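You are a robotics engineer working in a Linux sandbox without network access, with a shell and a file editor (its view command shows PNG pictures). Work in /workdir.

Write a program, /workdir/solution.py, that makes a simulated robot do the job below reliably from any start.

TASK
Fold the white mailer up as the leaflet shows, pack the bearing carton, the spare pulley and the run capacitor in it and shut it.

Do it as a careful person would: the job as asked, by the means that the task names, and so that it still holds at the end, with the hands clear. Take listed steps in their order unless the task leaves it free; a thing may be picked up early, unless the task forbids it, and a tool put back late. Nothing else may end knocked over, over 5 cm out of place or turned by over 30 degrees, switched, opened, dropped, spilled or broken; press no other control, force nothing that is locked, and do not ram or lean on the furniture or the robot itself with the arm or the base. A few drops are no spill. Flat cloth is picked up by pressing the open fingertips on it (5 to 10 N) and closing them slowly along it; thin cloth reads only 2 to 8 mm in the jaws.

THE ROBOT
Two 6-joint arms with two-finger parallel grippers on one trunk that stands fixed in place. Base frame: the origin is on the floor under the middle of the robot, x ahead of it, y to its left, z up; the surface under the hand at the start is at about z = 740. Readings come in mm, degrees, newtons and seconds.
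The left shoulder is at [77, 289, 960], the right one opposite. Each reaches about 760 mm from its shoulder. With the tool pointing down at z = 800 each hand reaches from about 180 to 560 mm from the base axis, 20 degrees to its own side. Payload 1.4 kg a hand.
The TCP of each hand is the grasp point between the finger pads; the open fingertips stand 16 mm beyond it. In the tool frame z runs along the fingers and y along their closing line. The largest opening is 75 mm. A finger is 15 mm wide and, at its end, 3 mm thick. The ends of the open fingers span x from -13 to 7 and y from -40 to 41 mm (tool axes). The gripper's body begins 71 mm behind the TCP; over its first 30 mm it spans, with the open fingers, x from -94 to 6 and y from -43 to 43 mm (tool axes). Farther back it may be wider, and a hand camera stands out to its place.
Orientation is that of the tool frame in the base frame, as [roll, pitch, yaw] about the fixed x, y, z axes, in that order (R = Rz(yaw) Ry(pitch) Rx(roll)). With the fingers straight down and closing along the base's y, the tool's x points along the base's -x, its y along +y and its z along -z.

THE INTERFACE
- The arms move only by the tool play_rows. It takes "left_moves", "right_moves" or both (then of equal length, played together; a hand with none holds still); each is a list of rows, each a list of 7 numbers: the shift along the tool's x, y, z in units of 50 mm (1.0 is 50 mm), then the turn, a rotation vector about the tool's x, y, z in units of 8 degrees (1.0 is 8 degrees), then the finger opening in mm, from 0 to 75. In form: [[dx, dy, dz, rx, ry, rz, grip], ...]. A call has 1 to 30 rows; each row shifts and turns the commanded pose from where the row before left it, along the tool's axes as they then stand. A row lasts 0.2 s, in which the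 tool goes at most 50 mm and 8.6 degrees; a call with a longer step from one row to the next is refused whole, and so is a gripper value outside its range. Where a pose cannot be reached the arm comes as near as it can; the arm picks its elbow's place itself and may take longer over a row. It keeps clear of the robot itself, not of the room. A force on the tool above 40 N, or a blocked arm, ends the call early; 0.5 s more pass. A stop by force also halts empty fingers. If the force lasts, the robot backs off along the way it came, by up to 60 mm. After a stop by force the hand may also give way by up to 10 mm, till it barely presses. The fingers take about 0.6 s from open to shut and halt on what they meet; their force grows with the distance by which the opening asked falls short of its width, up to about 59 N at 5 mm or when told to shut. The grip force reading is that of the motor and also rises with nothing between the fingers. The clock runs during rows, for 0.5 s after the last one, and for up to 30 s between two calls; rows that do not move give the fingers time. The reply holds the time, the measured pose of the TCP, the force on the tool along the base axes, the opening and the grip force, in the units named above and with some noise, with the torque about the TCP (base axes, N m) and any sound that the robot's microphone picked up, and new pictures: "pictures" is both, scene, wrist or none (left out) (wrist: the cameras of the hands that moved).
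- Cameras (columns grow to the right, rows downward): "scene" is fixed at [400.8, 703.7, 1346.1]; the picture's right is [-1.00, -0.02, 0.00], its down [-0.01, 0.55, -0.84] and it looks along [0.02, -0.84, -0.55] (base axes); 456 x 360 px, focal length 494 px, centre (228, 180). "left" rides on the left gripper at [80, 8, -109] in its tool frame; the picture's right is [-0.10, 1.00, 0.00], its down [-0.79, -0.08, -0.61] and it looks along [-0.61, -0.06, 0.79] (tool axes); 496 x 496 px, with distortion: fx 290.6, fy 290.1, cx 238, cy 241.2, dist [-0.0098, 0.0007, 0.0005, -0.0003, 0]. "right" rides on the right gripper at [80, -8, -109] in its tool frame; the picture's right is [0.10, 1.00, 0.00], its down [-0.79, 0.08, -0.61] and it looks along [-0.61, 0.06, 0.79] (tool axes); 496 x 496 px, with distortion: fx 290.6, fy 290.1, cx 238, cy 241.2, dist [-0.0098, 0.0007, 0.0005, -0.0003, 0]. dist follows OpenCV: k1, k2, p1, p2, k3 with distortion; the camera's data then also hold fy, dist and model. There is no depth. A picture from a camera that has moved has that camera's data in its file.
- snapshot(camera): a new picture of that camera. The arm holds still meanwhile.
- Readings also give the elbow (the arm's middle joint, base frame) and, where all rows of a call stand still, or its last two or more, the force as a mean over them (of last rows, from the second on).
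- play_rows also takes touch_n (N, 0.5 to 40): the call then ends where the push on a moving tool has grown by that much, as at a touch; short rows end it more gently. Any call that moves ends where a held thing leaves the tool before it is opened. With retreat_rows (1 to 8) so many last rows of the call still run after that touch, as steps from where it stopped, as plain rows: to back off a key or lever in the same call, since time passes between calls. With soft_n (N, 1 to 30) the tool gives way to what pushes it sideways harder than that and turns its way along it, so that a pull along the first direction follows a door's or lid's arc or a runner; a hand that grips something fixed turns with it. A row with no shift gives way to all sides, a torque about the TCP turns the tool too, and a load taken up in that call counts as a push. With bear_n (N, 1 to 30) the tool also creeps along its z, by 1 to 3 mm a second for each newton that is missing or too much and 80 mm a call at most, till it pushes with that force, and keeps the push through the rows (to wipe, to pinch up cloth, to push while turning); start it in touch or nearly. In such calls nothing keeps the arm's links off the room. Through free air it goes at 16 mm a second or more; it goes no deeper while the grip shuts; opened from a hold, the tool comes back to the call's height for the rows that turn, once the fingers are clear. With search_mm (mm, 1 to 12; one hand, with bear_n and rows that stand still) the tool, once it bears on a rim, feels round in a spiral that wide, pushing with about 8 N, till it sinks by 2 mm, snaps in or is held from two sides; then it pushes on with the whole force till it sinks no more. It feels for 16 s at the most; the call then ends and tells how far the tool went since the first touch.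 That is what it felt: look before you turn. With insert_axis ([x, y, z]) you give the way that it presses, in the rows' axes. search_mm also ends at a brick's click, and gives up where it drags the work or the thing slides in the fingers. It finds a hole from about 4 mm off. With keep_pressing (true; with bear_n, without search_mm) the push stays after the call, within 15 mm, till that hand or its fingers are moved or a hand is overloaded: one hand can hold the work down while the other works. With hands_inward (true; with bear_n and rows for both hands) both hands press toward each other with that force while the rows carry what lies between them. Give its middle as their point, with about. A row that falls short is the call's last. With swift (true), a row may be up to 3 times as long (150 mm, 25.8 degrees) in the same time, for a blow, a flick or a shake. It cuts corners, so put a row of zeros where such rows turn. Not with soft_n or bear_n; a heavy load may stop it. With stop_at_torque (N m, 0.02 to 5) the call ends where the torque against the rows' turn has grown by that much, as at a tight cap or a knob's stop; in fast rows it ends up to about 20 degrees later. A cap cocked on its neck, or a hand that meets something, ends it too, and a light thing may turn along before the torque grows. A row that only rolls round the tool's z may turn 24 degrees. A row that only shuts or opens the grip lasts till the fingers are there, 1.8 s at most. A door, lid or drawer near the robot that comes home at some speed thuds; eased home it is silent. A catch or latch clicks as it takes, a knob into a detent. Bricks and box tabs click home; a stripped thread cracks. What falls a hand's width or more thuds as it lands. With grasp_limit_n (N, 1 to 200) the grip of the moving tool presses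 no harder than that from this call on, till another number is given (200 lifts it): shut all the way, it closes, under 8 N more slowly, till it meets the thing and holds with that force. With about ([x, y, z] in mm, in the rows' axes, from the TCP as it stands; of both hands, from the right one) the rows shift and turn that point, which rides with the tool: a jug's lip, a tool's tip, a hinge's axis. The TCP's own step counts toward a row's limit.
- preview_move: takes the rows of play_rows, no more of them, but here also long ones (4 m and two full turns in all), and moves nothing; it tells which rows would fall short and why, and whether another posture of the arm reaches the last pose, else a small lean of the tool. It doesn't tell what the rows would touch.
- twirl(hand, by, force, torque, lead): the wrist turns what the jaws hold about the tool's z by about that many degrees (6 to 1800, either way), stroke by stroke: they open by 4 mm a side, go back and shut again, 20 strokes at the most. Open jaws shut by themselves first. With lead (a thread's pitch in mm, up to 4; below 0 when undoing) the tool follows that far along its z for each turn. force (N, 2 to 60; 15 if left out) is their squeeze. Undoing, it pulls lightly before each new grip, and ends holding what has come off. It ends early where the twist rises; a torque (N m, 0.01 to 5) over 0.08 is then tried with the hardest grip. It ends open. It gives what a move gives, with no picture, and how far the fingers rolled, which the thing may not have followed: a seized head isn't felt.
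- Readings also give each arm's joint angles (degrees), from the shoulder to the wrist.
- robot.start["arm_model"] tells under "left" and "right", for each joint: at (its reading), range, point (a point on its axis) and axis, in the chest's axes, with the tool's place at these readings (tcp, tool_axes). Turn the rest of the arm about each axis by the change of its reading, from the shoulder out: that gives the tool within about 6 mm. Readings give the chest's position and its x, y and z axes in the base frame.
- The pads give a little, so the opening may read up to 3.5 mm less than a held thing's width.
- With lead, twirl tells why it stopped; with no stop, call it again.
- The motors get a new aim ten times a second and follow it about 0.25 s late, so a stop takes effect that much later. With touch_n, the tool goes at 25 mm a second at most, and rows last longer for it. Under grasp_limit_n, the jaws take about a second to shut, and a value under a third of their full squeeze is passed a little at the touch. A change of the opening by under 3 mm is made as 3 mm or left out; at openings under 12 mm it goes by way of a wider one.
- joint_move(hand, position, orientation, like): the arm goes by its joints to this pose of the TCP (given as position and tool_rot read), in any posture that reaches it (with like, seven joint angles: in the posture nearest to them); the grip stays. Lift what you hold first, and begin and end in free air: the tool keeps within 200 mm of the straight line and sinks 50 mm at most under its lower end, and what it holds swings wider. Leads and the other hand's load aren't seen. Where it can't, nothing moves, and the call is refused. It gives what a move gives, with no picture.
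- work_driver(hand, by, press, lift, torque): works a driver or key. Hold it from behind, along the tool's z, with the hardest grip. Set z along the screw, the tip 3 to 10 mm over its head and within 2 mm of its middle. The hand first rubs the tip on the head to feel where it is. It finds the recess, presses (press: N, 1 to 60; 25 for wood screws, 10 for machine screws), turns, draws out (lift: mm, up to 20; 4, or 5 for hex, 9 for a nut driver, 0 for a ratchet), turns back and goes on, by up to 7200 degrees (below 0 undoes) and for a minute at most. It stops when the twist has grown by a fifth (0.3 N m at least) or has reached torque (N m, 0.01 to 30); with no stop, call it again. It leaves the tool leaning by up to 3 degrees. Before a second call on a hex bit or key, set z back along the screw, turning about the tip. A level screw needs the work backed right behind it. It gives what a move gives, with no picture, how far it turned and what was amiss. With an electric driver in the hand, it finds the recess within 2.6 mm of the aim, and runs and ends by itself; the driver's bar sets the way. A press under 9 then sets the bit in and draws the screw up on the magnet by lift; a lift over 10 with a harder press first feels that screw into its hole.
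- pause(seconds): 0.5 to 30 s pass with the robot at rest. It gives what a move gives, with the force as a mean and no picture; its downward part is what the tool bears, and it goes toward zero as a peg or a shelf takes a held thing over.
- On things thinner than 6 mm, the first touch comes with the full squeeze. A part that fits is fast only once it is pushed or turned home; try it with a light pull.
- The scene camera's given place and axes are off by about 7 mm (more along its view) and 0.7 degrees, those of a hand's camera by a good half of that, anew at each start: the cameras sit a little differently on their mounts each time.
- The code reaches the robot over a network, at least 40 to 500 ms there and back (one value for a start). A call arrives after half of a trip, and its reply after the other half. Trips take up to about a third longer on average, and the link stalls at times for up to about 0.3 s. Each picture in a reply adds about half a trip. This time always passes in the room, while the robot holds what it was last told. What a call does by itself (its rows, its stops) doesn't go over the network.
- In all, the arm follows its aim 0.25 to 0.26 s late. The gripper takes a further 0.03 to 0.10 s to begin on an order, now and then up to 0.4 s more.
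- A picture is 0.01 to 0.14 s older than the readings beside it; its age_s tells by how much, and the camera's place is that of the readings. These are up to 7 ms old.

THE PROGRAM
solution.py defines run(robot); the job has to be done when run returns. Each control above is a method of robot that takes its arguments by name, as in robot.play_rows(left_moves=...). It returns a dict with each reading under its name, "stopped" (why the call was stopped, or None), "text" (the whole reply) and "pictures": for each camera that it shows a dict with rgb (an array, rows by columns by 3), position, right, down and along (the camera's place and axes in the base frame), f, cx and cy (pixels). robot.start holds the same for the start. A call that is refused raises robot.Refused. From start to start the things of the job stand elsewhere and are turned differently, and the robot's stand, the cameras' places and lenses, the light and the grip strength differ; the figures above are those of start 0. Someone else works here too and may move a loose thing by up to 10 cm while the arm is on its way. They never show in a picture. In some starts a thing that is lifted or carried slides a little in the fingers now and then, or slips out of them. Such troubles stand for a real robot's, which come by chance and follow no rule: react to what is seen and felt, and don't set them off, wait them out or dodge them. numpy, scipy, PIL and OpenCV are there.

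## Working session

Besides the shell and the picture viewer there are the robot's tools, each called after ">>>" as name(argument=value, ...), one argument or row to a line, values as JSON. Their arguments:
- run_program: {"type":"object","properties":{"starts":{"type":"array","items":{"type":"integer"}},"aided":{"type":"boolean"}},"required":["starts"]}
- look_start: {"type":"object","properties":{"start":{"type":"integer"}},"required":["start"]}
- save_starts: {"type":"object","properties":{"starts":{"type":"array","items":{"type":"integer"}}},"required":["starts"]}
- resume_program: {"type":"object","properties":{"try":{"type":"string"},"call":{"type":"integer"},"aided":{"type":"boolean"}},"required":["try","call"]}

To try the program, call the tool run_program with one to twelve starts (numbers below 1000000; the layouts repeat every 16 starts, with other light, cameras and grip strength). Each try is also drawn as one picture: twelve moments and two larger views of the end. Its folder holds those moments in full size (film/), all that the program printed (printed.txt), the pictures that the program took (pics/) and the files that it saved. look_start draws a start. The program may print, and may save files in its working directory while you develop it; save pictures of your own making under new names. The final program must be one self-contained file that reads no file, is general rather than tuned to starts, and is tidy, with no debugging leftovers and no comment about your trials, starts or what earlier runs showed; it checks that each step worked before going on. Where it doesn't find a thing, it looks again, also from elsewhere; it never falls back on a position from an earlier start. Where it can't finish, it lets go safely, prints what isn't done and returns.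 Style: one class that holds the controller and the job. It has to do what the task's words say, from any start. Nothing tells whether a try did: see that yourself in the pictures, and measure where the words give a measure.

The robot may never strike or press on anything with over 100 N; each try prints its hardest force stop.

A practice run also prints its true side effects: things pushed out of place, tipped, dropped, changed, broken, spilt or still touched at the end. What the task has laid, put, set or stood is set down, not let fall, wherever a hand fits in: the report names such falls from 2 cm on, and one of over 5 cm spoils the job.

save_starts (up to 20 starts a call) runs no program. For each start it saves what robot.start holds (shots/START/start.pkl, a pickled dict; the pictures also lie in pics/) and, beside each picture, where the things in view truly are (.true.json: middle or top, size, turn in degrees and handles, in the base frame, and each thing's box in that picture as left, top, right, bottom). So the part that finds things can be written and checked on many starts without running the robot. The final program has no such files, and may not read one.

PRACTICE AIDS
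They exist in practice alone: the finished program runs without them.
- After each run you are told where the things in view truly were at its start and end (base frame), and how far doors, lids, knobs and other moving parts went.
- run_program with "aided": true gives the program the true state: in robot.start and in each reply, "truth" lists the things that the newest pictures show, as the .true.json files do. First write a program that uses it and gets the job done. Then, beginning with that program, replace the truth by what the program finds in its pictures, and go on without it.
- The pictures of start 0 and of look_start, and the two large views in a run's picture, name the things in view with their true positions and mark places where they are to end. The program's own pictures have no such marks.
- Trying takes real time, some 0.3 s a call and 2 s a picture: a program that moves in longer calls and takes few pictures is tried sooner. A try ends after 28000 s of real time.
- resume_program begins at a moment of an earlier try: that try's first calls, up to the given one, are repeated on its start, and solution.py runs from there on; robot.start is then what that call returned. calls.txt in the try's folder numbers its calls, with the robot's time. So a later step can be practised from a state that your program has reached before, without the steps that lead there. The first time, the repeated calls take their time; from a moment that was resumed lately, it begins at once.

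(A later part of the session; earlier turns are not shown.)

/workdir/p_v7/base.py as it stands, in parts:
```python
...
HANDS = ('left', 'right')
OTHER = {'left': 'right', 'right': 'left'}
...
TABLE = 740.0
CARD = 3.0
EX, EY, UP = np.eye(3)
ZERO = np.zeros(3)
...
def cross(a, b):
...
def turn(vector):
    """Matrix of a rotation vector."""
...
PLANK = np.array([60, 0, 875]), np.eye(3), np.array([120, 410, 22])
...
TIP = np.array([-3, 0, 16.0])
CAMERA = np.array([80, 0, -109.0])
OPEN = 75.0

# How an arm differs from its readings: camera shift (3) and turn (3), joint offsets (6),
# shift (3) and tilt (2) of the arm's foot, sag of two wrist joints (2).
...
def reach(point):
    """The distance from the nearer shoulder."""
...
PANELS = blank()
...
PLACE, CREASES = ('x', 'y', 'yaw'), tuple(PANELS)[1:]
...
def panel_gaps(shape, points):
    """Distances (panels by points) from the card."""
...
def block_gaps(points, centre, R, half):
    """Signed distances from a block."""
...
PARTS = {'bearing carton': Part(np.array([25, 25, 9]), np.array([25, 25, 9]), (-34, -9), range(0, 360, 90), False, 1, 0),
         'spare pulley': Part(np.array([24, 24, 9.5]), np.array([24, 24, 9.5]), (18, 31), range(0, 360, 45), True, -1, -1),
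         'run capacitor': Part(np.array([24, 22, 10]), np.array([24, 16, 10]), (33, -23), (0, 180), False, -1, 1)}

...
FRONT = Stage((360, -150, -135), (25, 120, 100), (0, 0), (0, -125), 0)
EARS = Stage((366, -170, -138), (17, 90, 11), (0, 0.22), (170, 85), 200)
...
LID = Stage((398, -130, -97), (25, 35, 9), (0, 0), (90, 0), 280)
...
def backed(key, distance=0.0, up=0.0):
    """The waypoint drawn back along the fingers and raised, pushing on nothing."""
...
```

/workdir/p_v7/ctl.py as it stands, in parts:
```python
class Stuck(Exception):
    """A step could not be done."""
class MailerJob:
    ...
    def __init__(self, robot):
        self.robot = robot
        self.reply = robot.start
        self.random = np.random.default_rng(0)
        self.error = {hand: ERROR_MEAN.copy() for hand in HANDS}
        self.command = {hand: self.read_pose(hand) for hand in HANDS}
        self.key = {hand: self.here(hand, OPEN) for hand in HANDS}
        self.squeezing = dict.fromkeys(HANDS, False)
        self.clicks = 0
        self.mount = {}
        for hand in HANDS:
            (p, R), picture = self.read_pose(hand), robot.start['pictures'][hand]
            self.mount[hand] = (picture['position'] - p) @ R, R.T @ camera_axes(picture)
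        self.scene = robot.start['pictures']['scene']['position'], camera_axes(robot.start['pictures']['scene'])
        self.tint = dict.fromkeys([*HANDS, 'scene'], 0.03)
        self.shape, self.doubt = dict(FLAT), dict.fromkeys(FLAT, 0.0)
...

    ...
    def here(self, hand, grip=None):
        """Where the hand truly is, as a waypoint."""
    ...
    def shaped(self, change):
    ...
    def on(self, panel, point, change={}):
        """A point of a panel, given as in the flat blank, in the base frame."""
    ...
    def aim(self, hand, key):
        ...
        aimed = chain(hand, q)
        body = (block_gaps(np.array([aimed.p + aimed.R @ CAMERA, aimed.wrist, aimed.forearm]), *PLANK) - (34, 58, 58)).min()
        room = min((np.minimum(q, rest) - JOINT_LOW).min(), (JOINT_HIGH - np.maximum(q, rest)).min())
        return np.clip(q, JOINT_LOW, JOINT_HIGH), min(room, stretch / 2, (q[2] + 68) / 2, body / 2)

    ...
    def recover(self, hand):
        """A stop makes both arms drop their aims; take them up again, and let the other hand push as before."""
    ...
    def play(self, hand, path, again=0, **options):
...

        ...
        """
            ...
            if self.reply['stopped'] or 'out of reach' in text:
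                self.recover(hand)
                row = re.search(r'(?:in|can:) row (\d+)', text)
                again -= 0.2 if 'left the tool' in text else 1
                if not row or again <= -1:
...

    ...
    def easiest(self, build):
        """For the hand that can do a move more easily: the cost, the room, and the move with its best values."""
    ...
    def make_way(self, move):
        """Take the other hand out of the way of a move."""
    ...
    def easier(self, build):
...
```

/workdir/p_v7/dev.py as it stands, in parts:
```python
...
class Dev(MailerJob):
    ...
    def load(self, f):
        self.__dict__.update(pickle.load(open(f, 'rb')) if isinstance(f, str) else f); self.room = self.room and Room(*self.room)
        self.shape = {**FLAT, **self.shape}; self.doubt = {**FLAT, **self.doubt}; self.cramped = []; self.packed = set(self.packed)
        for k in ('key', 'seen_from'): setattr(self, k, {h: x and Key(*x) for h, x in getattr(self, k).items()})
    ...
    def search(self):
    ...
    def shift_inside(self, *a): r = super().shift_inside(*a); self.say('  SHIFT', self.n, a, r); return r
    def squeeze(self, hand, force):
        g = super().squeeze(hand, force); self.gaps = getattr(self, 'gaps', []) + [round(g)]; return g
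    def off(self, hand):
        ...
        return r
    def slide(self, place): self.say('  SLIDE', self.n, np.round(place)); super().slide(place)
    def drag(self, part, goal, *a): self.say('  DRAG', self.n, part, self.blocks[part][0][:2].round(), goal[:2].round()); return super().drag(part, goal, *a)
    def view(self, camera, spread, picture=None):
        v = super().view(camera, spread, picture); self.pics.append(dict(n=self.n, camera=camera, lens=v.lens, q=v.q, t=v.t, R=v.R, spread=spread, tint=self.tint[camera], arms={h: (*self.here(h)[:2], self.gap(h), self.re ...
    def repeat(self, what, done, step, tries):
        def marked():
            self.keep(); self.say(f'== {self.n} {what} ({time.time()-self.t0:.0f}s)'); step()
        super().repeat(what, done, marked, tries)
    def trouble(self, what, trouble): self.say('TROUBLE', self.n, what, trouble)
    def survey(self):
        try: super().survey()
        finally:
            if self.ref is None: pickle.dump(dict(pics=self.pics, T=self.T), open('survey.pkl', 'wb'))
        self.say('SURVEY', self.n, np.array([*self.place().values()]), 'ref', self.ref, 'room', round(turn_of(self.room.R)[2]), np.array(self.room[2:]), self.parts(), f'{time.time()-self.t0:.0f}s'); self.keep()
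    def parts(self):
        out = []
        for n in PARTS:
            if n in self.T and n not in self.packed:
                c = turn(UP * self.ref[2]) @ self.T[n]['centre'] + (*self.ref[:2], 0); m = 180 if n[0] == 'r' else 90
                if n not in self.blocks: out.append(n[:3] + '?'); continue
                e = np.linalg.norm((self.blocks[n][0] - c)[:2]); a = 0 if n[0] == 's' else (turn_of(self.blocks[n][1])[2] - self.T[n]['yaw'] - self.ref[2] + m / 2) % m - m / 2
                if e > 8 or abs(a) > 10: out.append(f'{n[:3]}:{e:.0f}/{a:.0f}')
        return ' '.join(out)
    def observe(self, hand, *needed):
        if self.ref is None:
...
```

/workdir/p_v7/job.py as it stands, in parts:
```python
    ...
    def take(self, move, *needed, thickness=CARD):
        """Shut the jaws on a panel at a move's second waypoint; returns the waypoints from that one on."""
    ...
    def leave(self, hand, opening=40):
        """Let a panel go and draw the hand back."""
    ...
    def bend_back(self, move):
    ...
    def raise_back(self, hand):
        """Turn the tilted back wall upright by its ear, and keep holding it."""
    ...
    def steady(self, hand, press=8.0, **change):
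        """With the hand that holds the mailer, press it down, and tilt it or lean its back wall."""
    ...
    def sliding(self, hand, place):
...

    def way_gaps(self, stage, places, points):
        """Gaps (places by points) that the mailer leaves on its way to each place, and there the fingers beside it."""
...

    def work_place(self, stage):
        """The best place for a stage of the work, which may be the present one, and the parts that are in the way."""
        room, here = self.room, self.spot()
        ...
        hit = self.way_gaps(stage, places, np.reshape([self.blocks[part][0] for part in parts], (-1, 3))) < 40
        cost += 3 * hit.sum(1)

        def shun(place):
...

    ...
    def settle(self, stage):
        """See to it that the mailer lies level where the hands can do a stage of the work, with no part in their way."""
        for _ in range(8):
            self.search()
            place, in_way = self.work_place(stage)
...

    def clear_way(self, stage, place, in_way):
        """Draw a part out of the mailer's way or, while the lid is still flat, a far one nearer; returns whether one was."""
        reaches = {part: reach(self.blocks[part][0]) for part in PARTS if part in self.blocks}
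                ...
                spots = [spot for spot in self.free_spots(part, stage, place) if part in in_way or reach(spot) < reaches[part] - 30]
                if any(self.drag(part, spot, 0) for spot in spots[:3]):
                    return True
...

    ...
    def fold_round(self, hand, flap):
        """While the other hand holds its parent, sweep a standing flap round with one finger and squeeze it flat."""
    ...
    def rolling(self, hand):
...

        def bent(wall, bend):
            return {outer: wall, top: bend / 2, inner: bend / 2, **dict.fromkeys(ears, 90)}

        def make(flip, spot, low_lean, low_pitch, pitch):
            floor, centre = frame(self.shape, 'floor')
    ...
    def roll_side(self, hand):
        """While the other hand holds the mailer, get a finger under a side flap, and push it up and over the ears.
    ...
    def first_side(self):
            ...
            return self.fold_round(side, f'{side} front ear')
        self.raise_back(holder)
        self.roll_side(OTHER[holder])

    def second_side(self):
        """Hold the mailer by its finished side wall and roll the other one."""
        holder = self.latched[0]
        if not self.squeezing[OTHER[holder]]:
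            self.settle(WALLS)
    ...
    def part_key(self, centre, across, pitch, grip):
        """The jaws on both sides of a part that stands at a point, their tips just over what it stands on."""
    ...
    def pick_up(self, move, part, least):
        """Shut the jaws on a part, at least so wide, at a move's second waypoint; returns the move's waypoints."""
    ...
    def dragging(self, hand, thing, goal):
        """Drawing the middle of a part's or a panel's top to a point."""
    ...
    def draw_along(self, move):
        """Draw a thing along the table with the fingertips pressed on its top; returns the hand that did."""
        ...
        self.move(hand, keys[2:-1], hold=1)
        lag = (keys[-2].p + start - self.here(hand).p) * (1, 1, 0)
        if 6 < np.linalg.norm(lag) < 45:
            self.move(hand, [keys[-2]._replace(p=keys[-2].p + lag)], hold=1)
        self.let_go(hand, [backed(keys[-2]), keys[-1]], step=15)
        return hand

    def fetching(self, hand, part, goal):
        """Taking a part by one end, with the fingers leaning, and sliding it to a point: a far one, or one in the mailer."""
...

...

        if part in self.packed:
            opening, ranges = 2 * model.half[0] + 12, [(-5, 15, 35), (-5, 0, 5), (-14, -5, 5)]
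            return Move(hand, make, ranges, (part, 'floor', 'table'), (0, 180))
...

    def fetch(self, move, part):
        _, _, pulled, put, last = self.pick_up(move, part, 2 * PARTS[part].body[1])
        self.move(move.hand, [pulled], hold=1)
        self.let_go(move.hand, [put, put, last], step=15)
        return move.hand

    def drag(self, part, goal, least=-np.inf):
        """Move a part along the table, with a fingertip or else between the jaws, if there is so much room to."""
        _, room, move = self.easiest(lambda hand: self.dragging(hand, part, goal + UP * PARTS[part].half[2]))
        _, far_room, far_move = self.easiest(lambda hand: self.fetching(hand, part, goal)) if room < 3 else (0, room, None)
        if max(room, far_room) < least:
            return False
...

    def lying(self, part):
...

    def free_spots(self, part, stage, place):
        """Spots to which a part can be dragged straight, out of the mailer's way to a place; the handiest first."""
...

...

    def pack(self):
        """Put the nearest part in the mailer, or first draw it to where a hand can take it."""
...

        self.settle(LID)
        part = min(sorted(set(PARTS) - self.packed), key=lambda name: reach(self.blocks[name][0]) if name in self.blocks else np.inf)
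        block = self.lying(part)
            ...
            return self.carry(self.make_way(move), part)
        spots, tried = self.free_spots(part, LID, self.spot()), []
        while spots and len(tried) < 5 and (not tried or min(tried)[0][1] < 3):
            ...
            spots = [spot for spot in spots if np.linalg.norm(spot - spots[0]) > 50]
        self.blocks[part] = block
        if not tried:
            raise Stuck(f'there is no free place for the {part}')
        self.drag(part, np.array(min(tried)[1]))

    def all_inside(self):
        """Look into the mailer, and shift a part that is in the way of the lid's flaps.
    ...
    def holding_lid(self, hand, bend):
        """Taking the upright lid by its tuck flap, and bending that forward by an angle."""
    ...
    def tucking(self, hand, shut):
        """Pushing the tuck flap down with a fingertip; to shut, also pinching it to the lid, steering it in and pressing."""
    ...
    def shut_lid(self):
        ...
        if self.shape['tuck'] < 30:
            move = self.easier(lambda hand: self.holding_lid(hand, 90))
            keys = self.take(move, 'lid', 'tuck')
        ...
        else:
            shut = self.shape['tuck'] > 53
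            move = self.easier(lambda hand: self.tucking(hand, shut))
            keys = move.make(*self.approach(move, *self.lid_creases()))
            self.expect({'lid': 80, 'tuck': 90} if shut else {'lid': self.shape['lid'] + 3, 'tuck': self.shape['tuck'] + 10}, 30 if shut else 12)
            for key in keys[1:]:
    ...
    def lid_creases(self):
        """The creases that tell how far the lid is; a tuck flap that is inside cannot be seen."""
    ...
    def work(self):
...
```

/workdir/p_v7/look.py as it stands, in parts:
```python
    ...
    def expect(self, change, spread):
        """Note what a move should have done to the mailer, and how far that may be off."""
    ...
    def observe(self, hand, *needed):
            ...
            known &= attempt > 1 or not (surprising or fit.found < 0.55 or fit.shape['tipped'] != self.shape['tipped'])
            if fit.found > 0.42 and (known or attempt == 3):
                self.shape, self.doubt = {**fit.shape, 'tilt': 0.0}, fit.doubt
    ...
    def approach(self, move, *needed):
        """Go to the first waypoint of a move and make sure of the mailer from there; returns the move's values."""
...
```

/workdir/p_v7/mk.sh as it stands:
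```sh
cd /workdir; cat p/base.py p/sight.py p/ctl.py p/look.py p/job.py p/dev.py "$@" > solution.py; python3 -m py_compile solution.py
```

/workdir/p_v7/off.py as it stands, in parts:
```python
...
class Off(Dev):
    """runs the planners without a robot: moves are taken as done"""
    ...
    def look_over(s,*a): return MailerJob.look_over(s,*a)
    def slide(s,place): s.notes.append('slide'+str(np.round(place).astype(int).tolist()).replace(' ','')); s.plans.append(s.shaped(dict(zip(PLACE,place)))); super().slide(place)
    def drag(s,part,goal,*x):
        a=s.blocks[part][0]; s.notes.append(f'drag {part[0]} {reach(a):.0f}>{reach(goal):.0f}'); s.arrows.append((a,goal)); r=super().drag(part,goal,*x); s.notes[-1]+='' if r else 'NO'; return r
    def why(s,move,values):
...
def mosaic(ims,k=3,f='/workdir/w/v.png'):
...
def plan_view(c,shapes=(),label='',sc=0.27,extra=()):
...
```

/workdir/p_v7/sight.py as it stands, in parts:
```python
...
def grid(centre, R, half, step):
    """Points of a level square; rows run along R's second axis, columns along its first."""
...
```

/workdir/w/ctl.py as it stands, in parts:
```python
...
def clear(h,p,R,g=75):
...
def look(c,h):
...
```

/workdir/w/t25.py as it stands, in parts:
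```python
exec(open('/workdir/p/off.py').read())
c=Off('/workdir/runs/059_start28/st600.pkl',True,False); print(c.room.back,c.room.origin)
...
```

```bash
cd /workdir; python3 - <<'E'
def sub(f,pairs):
    s=open(f).read()
    for a,b in pairs:
        if isinstance(a,tuple):
            i=s.index(a[0]); j=s.index(a[1],i); s=s[:i]+b+s[j:]
        else:
            assert s.count(a)==1,(f,a,s.count(a)); s=s.replace(a,b)
    open(f,'w').write(s)
sub('p/base.py',[("(33, -23)","(33, -20)"),("CAMERA = np.array([80, 0, -109.0])","CAMERA, BRACKET = np.array([80, 0, -109.0]), np.array([50, 0, -135.0])")])
sub('p/ctl.py',[
("        body = (block_gaps(np.array([aimed.p + aimed.R @ CAMERA, aimed.wrist, aimed.forearm]), *PLANK) - (34, 58, 58)).min()\n",
"        points = np.array([aimed.p + aimed.R @ CAMERA, aimed.p + aimed.R @ BRACKET, aimed.wrist, aimed.forearm])\n        body = (block_gaps(points, *PLANK) - (34, 26, 62, 58)).min() - self.body_margin\n"),
("        self.clicks = 0\n","        self.clicks = self.body_margin = 0\n"),
("                self.recover(hand)\n                row =","                self.recover(hand)\n                self.body_margin = min(10, self.body_margin + 2 * (\"robot's body\" in text))\n                row ="),
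("    def squeeze(self, hand, force):",'''    def catch_up(self, hand, start=ZERO):
        """Make up for the way by which the arm trails its aim, beyond what it did at the start."""
        key = self.key[hand]
        lag = (key.p + start - self.here(hand).p) * (1, 1, 0)
        if 5 < np.linalg.norm(lag) < 45:
            self.move(hand, [key._replace(p=key.p + lag)], hold=1)

    def squeeze(self, hand, force):''')])
sub('p/look.py',[("if fit.found > 0.42 and (known or attempt == 3):","if fit.found > (0.42 if surprising else 0.35) and (known or attempt == 3):")])
sub('p/job.py',[
(("    def slide(self, place):","    def way_gaps("),'''    def slide(self, place):
        """Slide the mailer to a place, or halfway, by its front wall or, where that does not stand, with a fingertip on it.

        Returns whether there was room to.
        """
        panel = 'back' if self.shape['tipped'] else 'floor' if self.shape['front'] < 60 else 'front'
        for goal in (place, (place + self.spot()) / 2):
            point = self.on(panel, (*PANELS[panel].outline.mean(0), CARD / 2), dict(zip(PLACE, goal)))
            _, room, move = self.easiest(lambda hand: self.sliding(hand, goal) if panel == 'front' else self.dragging(hand, panel, point))
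            if room > 0:
                break
        else:
            return False
        if panel == 'front':
            self.move(move.hand, self.take(self.make_way(move), 'front')[1:], step=10, hold=2)
            self.catch_up(move.hand)
            self.leave(move.hand)
        else:
            self.draw_along(self.make_way(move))
        self.expect(dict(zip(PLACE, goal)), 12)
        self.observe(move.hand)
        return True

'''),
("    def work_place(self, stage):\n","    def work_place(self, stage, immovable):\n"),
("        cost += 3 * hit.sum(1)\n","        cost += hit @ np.array([40 if part in immovable else 3 for part in parts])\n"),
(("        for _ in range(8):\n            self.search()","    def clear_way("),'''        immovable = set()
        for _ in range(9):
            self.search()
            place, in_way = self.work_place(stage, immovable)
            _, room, move = self.easiest(self.tilting) if self.shape['tipped'] else (0, 0, None)
            if room > 1:
                self.bend_back(self.make_way(move))
            elif self.clear_way(stage, place, in_way):
                immovable.clear()
            elif not immovable.issuperset(in_way):
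                immovable.update(in_way)
            elif np.linalg.norm((place - self.spot()) * (1, 1, 2.5)) < 11 or not self.slide(place):
                return

'''),
('"""Draw a part out of the mailer','"""Move a part out of the mailer'),
("""        def bent(wall, bend):
            return {outer: wall, top: bend / 2, inner: bend / 2, **dict.fromkeys(ears, 90)}
""","""        def bent(wall, bend):
            angles = {outer: wall, top: bend / 2, inner: bend / 2}
            return {**{name: max(angle, self.shape[name] * (panel == outer)) for name, angle in angles.items()}, **dict.fromkeys(ears, 90)}
"""),
("""        self.raise_back(holder)
        self.roll_side(OTHER[holder])
""","""        self.raise_back(holder)
        try:
            self.roll_side(OTHER[holder])
        except Stuck:
            self.steady(holder, 3, tilt=0.0, back=55)
            raise
"""),
("""        lag = (keys[-2].p + start - self.here(hand).p) * (1, 1, 0)
        if 6 < np.linalg.norm(lag) < 45:
            self.move(hand, [keys[-2]._replace(p=keys[-2].p + lag)], hold=1)
""","""        self.catch_up(hand, start)
"""),
(("    def fetching(self, hand, part, goal):","        if part in self.packed:\n            opening"),'''    def fetching(self, hand, part, goal, lift=2):
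        """Taking a part by one end, with the fingers leaning, and moving it low over the table or the mailer's floor."""
        model = PARTS[part]

        def make(flip, pitch, twist, short):
            centre, R, _ = self.lying(part)
            across = R @ turn(UP * (flip + twist)) @ EX
            pick = self.part_key(centre - UP * model.half[2] + cross(UP, across) * short, across, pitch, opening)
            put = pick._replace(p=pick.p + (goal - centre) * (1, 1, 0))
            held = [backed(key, 0, up)._replace(grip=2 * model.half[0]) for key, up in ((pick, lift), (put, lift), (put, 1))]
            return [backed(pick, 20, 65), pick, *held, put, backed(put, 20, 65)]

'''),
("""        _, _, pulled, put, last = self.pick_up(move, part, 2 * PARTS[part].body[1])
        self.move(move.hand, [pulled], hold=1)
""","""        _, _, *held, put, last = self.pick_up(move, part, 2 * PARTS[part].body[1])
        self.move(move.hand, held, hold=1)
"""),
(("        \"\"\"Move a part along the table, with a fingertip","        if max(room, far_room) < least:"),'''        """Move a part with a fingertip, or else between the jaws and over what is in its way, if there is so much room to."""
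        lift, room = HOP, -np.inf
        if self.free_lines(part, goal[None], 0)[0]:
            lift, (_, room, move) = 2, self.easiest(lambda hand: self.dragging(hand, part, goal + UP * PARTS[part].half[2]))
        _, far_room, far_move = self.easiest(lambda hand: self.fetching(hand, part, goal, lift)) if room < 3 else (0, room, None)
'''),
(("    def free_spots(self, part, stage, place):","    def pack(self):"),'''    def part_gaps(self, part, points):
        """Distances from the card and, for points near the table, from the other parts."""
        others = np.array([self.blocks[name][0] for name in PARTS if name in self.blocks and name != part] + [ZERO])
        beside = np.where(points[:, 2] < TABLE + 25, cdist(points, others).min(1) - 32, np.inf)
        return np.minimum(beside, panel_gaps(self.shape, points).min(0))

    def free_lines(self, part, spots, lift):
        """Whether a part, lifted so high, can go straight to each of the spots."""
        start = self.lying(part)[0] + UP * lift
        need = min(36, self.part_gaps(part, start[None])[0])
        return np.all([self.part_gaps(part, start + (spots + UP * lift - start) * t) > need for t in np.linspace(0.1, 0.9, 9)], 0)

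    def free_spots(self, part, stage, place):
        """Spots to which a part can be moved, out of the mailer's way to a place; the handiest and safest first."""
        room, start = self.room, self.lying(part)[0]
        spots = grid(start, room.R, 360, 15).reshape(-1, 3)
        x, y, _ = ((spots - room.origin) @ room.R).T
        edge, way = np.min([x - room.left, room.right - x, y - room.front, room.back - y], 0), np.linalg.norm(spots - start, axis=1)
        free = (edge > 43) & (way > 25) & (self.part_gaps(part, spots) > 55) & (self.way_gaps(stage, place[None], spots)[0] > 58)
        spots, edge, way = spots[free], edge[free], way[free]
        cost = way + 3 * np.array([max(reach(spot), 500) for spot in spots]) + 2 * np.maximum(70 - edge, 0)
        cost += 3 * np.maximum(280 - np.hypot(*(spots - place)[:, :2].T), 0) * (stage in (FRONT, EARS))
        cost += np.where(self.free_lines(part, spots, 0), 0, np.where(self.free_lines(part, spots, HOP), 220, np.inf))
        found = []
        while len(found) < 5 and np.isfinite(cost).any():
            found.append(spots[cost.argmin()])
            cost[np.linalg.norm(spots - found[-1], axis=1) < 50] = np.inf
        return found

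'''),
(("        spots, tried = self.free_spots(part, LID","        self.blocks[part] = block\n"),'''        tried = []
        for spot in self.free_spots(part, LID, self.spot()):
            if not tried or min(tried)[0][1] < 3:
                self.blocks[part] = spot, *block[1:]
                tried.append((self.easiest(build)[:2], tuple(spot)))
'''),
(("""        if not tried:
            raise Stuck(f'there is no free place""","    def all_inside"),'''        if not any(self.drag(part, np.array(spot), least) for least in (0, -np.inf) for _, spot in sorted(tried)):
            raise Stuck(f'there is no free place for the {part}')

'''),
("""for spot in spots[:3]):""","""for spot in spots):"""),
(("        self.settle(LID)\n        for side in HANDS[::-1]:","            move = self.easier(lambda hand: self.holding_lid(hand, 90))"),'''        if self.shape['lid'] < 10:
            self.settle(LID)
        for side in HANDS[::-1]:
            if self.shape[f'{side} wing'] < 86 and self.shape['lid'] < 45:
                return self.fold_round(side, f'{side} wing')
        shut = self.shape['tuck'] > 53
        _, room, move = self.easiest(lambda hand: self.tucking(hand, shut))
        if self.shape['lid'] <= 70 and (self.shape['tuck'] < 30 or (room < 0 and self.shape['lid'] >= 10)):
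'''),
("""            shut = self.shape['tuck'] > 53
            move = self.easier(lambda hand: self.tucking(hand, shut))
            keys = move.make(*self.approach(move, *self.lid_creases()))
""","""            keys = move.make(*self.approach(self.make_way(move), *self.lid_creases()))
"""),
])
sub('p/base.py',[("OPEN = 75.0\n","OPEN = 75.0\nHOP = 35.0\n")])
sub('p/dev.py',[("super().slide(place)","return super().slide(place)"),("self.cramped = []; self.packed","self.cramped = []; self.body_margin = 0; self.packed")])
sub('p/off.py',[("s.plans.append(s.shaped(dict(zip(PLACE,place)))); super().slide(place)","s.plans.append(s.shaped(dict(zip(PLACE,place)))); return super().slide(place)"),
("s.notes[-1]+='' if r else 'NO'","s.notes[-1]+=h+('' if r else 'NO')"),("r=super().drag(part,goal,*x)","h='' if s.free_lines(part,goal[None],0)[0] else 'HOP'; r=super().drag(part,goal,*x)")])
E
cat > w/t26.py <<'E'
exec(open('/workdir/p/off.py').read())
c=Off(f'/workdir/runs/{sys.argv[1]}/st{sys.argv[2]}.pkl',False,True); c0=Off(f'/workdir/runs/{sys.argv[1]}/st{sys.argv[2]}.pkl',True); c.random=np.random.default_rng(0)
try: c.work()
except Stuck as e: print('STUCK',e)
print(c.notes); mosaic([plan_view(c0,c.plans[:2],'',0.6,extra=c.arrows)],1)
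E
ls runs/059_start22/st* | sed 's/.*st//' | tr '\n' ' '; python3 w/t26.py 059_start22 279 | grep -v "^==" | cut -c1-200 | tail -32
```

```text
101.pkl 114.pkl 126.pkl 162.pkl 170.pkl 178.pkl 184.pkl 191.pkl 211.pkl 217.pkl 224.pkl 235.pkl 243.pkl 251.pkl 257.pkl 263.pkl 279.pkl 326.pkl 363.pkl 40.pkl 421.pkl 454.pkl 50.pkl 514.pkl 568.pkl 58.pkl 600.pkl 616.pkl 632.pkl 649.pkl 66.pkl 665.pkl 681.pkl 690.pkl 705.pkl 723.pkl 742.pkl 761.pkl 778.pkl 795.pkl 811.pkl 828.pkl 83.pkl 845.pkl 859.pkl   DRAG 279 spare pulley [423.  25.] [530. 129.]
  plan l fetching [ 0.  20.5] 0 [35.  0.  0.]
  SLIDE 291 [ 388. -195.  -96.]
  plan r sliding [ 0.  19.8] -1 [0. 0.]
  plan r holding_front [ 0.5 15.3] -1 [56.4 18.9]
  plan l sweeping [ 2.1 16. ] 1 [-92.6  33.2  -1. ]
  plan l holding_front [ 0.1 15.5] 1 [55.2 22.6]
  plan r sweeping [ 4.2 15.7] 1 [-91.7  27.8 -15.9]
  plan r lifting [ 5.9 10.8] 1 [46.  85.3 90. ]
  plan l rolling [ 7.9 15.8] 1 [28.8 52.7 41.1 40.7]
  plan l holding_side [ 0.  16.1] -1 [-5. 25.]
  plan r rolling [14.7  7.4] -1 [ 0.6 49.  26.1 24.4]
  SLIDE 406 [ 396. -135.  -96.]
  plan r sliding [ 0.  35.5] -1 [0. 0.]
  plan l carrying [13.1 11.4] (135, -1) [40.2  4.9]
  plan l carrying [35.2  5.8] (0, -1) [19.8 12. ]
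  plan r carrying [78.5  3.8] (270, -1) [33.7  0.1]
  plan l holding_lid [2.4 7. ] -1 [27.  53.8  3. ]
  plan r sweeping [24.5  7. ] -1 [191.9  28.7  -1.5]
  plan r holding_lid [0.  7.5] -1 [25. 20.  3.]
  plan l sweeping [14.5  6.6] -1 [192.   90.   -2.6]
  plan l holding_lid [3.7 6.8] -1 [12.5 53.6  1.9]
  plan r tucking [0.7 7.9] 1 [ -1.9 -13.6]
  plan r tucking [5.6 6.6] -1 [  3.9 -10.3]
['drag s 501>543HOP', 'slide[388,-195,-96]', 'slide[396,-135,-96]']
```

```bash
cd /workdir && wc -l p/*.py && ls runs | tail -20
```

```text
   343 p/base.py
   287 p/ctl.py
   129 p/dev.py
   819 p/job.py
   202 p/look.py
   114 p/off.py
   492 p/sight.py
    24 p/x1.py
     4 p/x2.py
     8 p/x3.py
    28 p/x4.py
     5 p/xall.py
    11 p/xf.py
  2466 total
057_start7
057_start8
058_start10
058_start11
058_start17
058_start25
058_start3
058_start30
058_start5
058_start6
058_start8
059_start11
059_start17
059_start18
059_start20
059_start22
059_start28
059_start31
059_start41
059_start46
```

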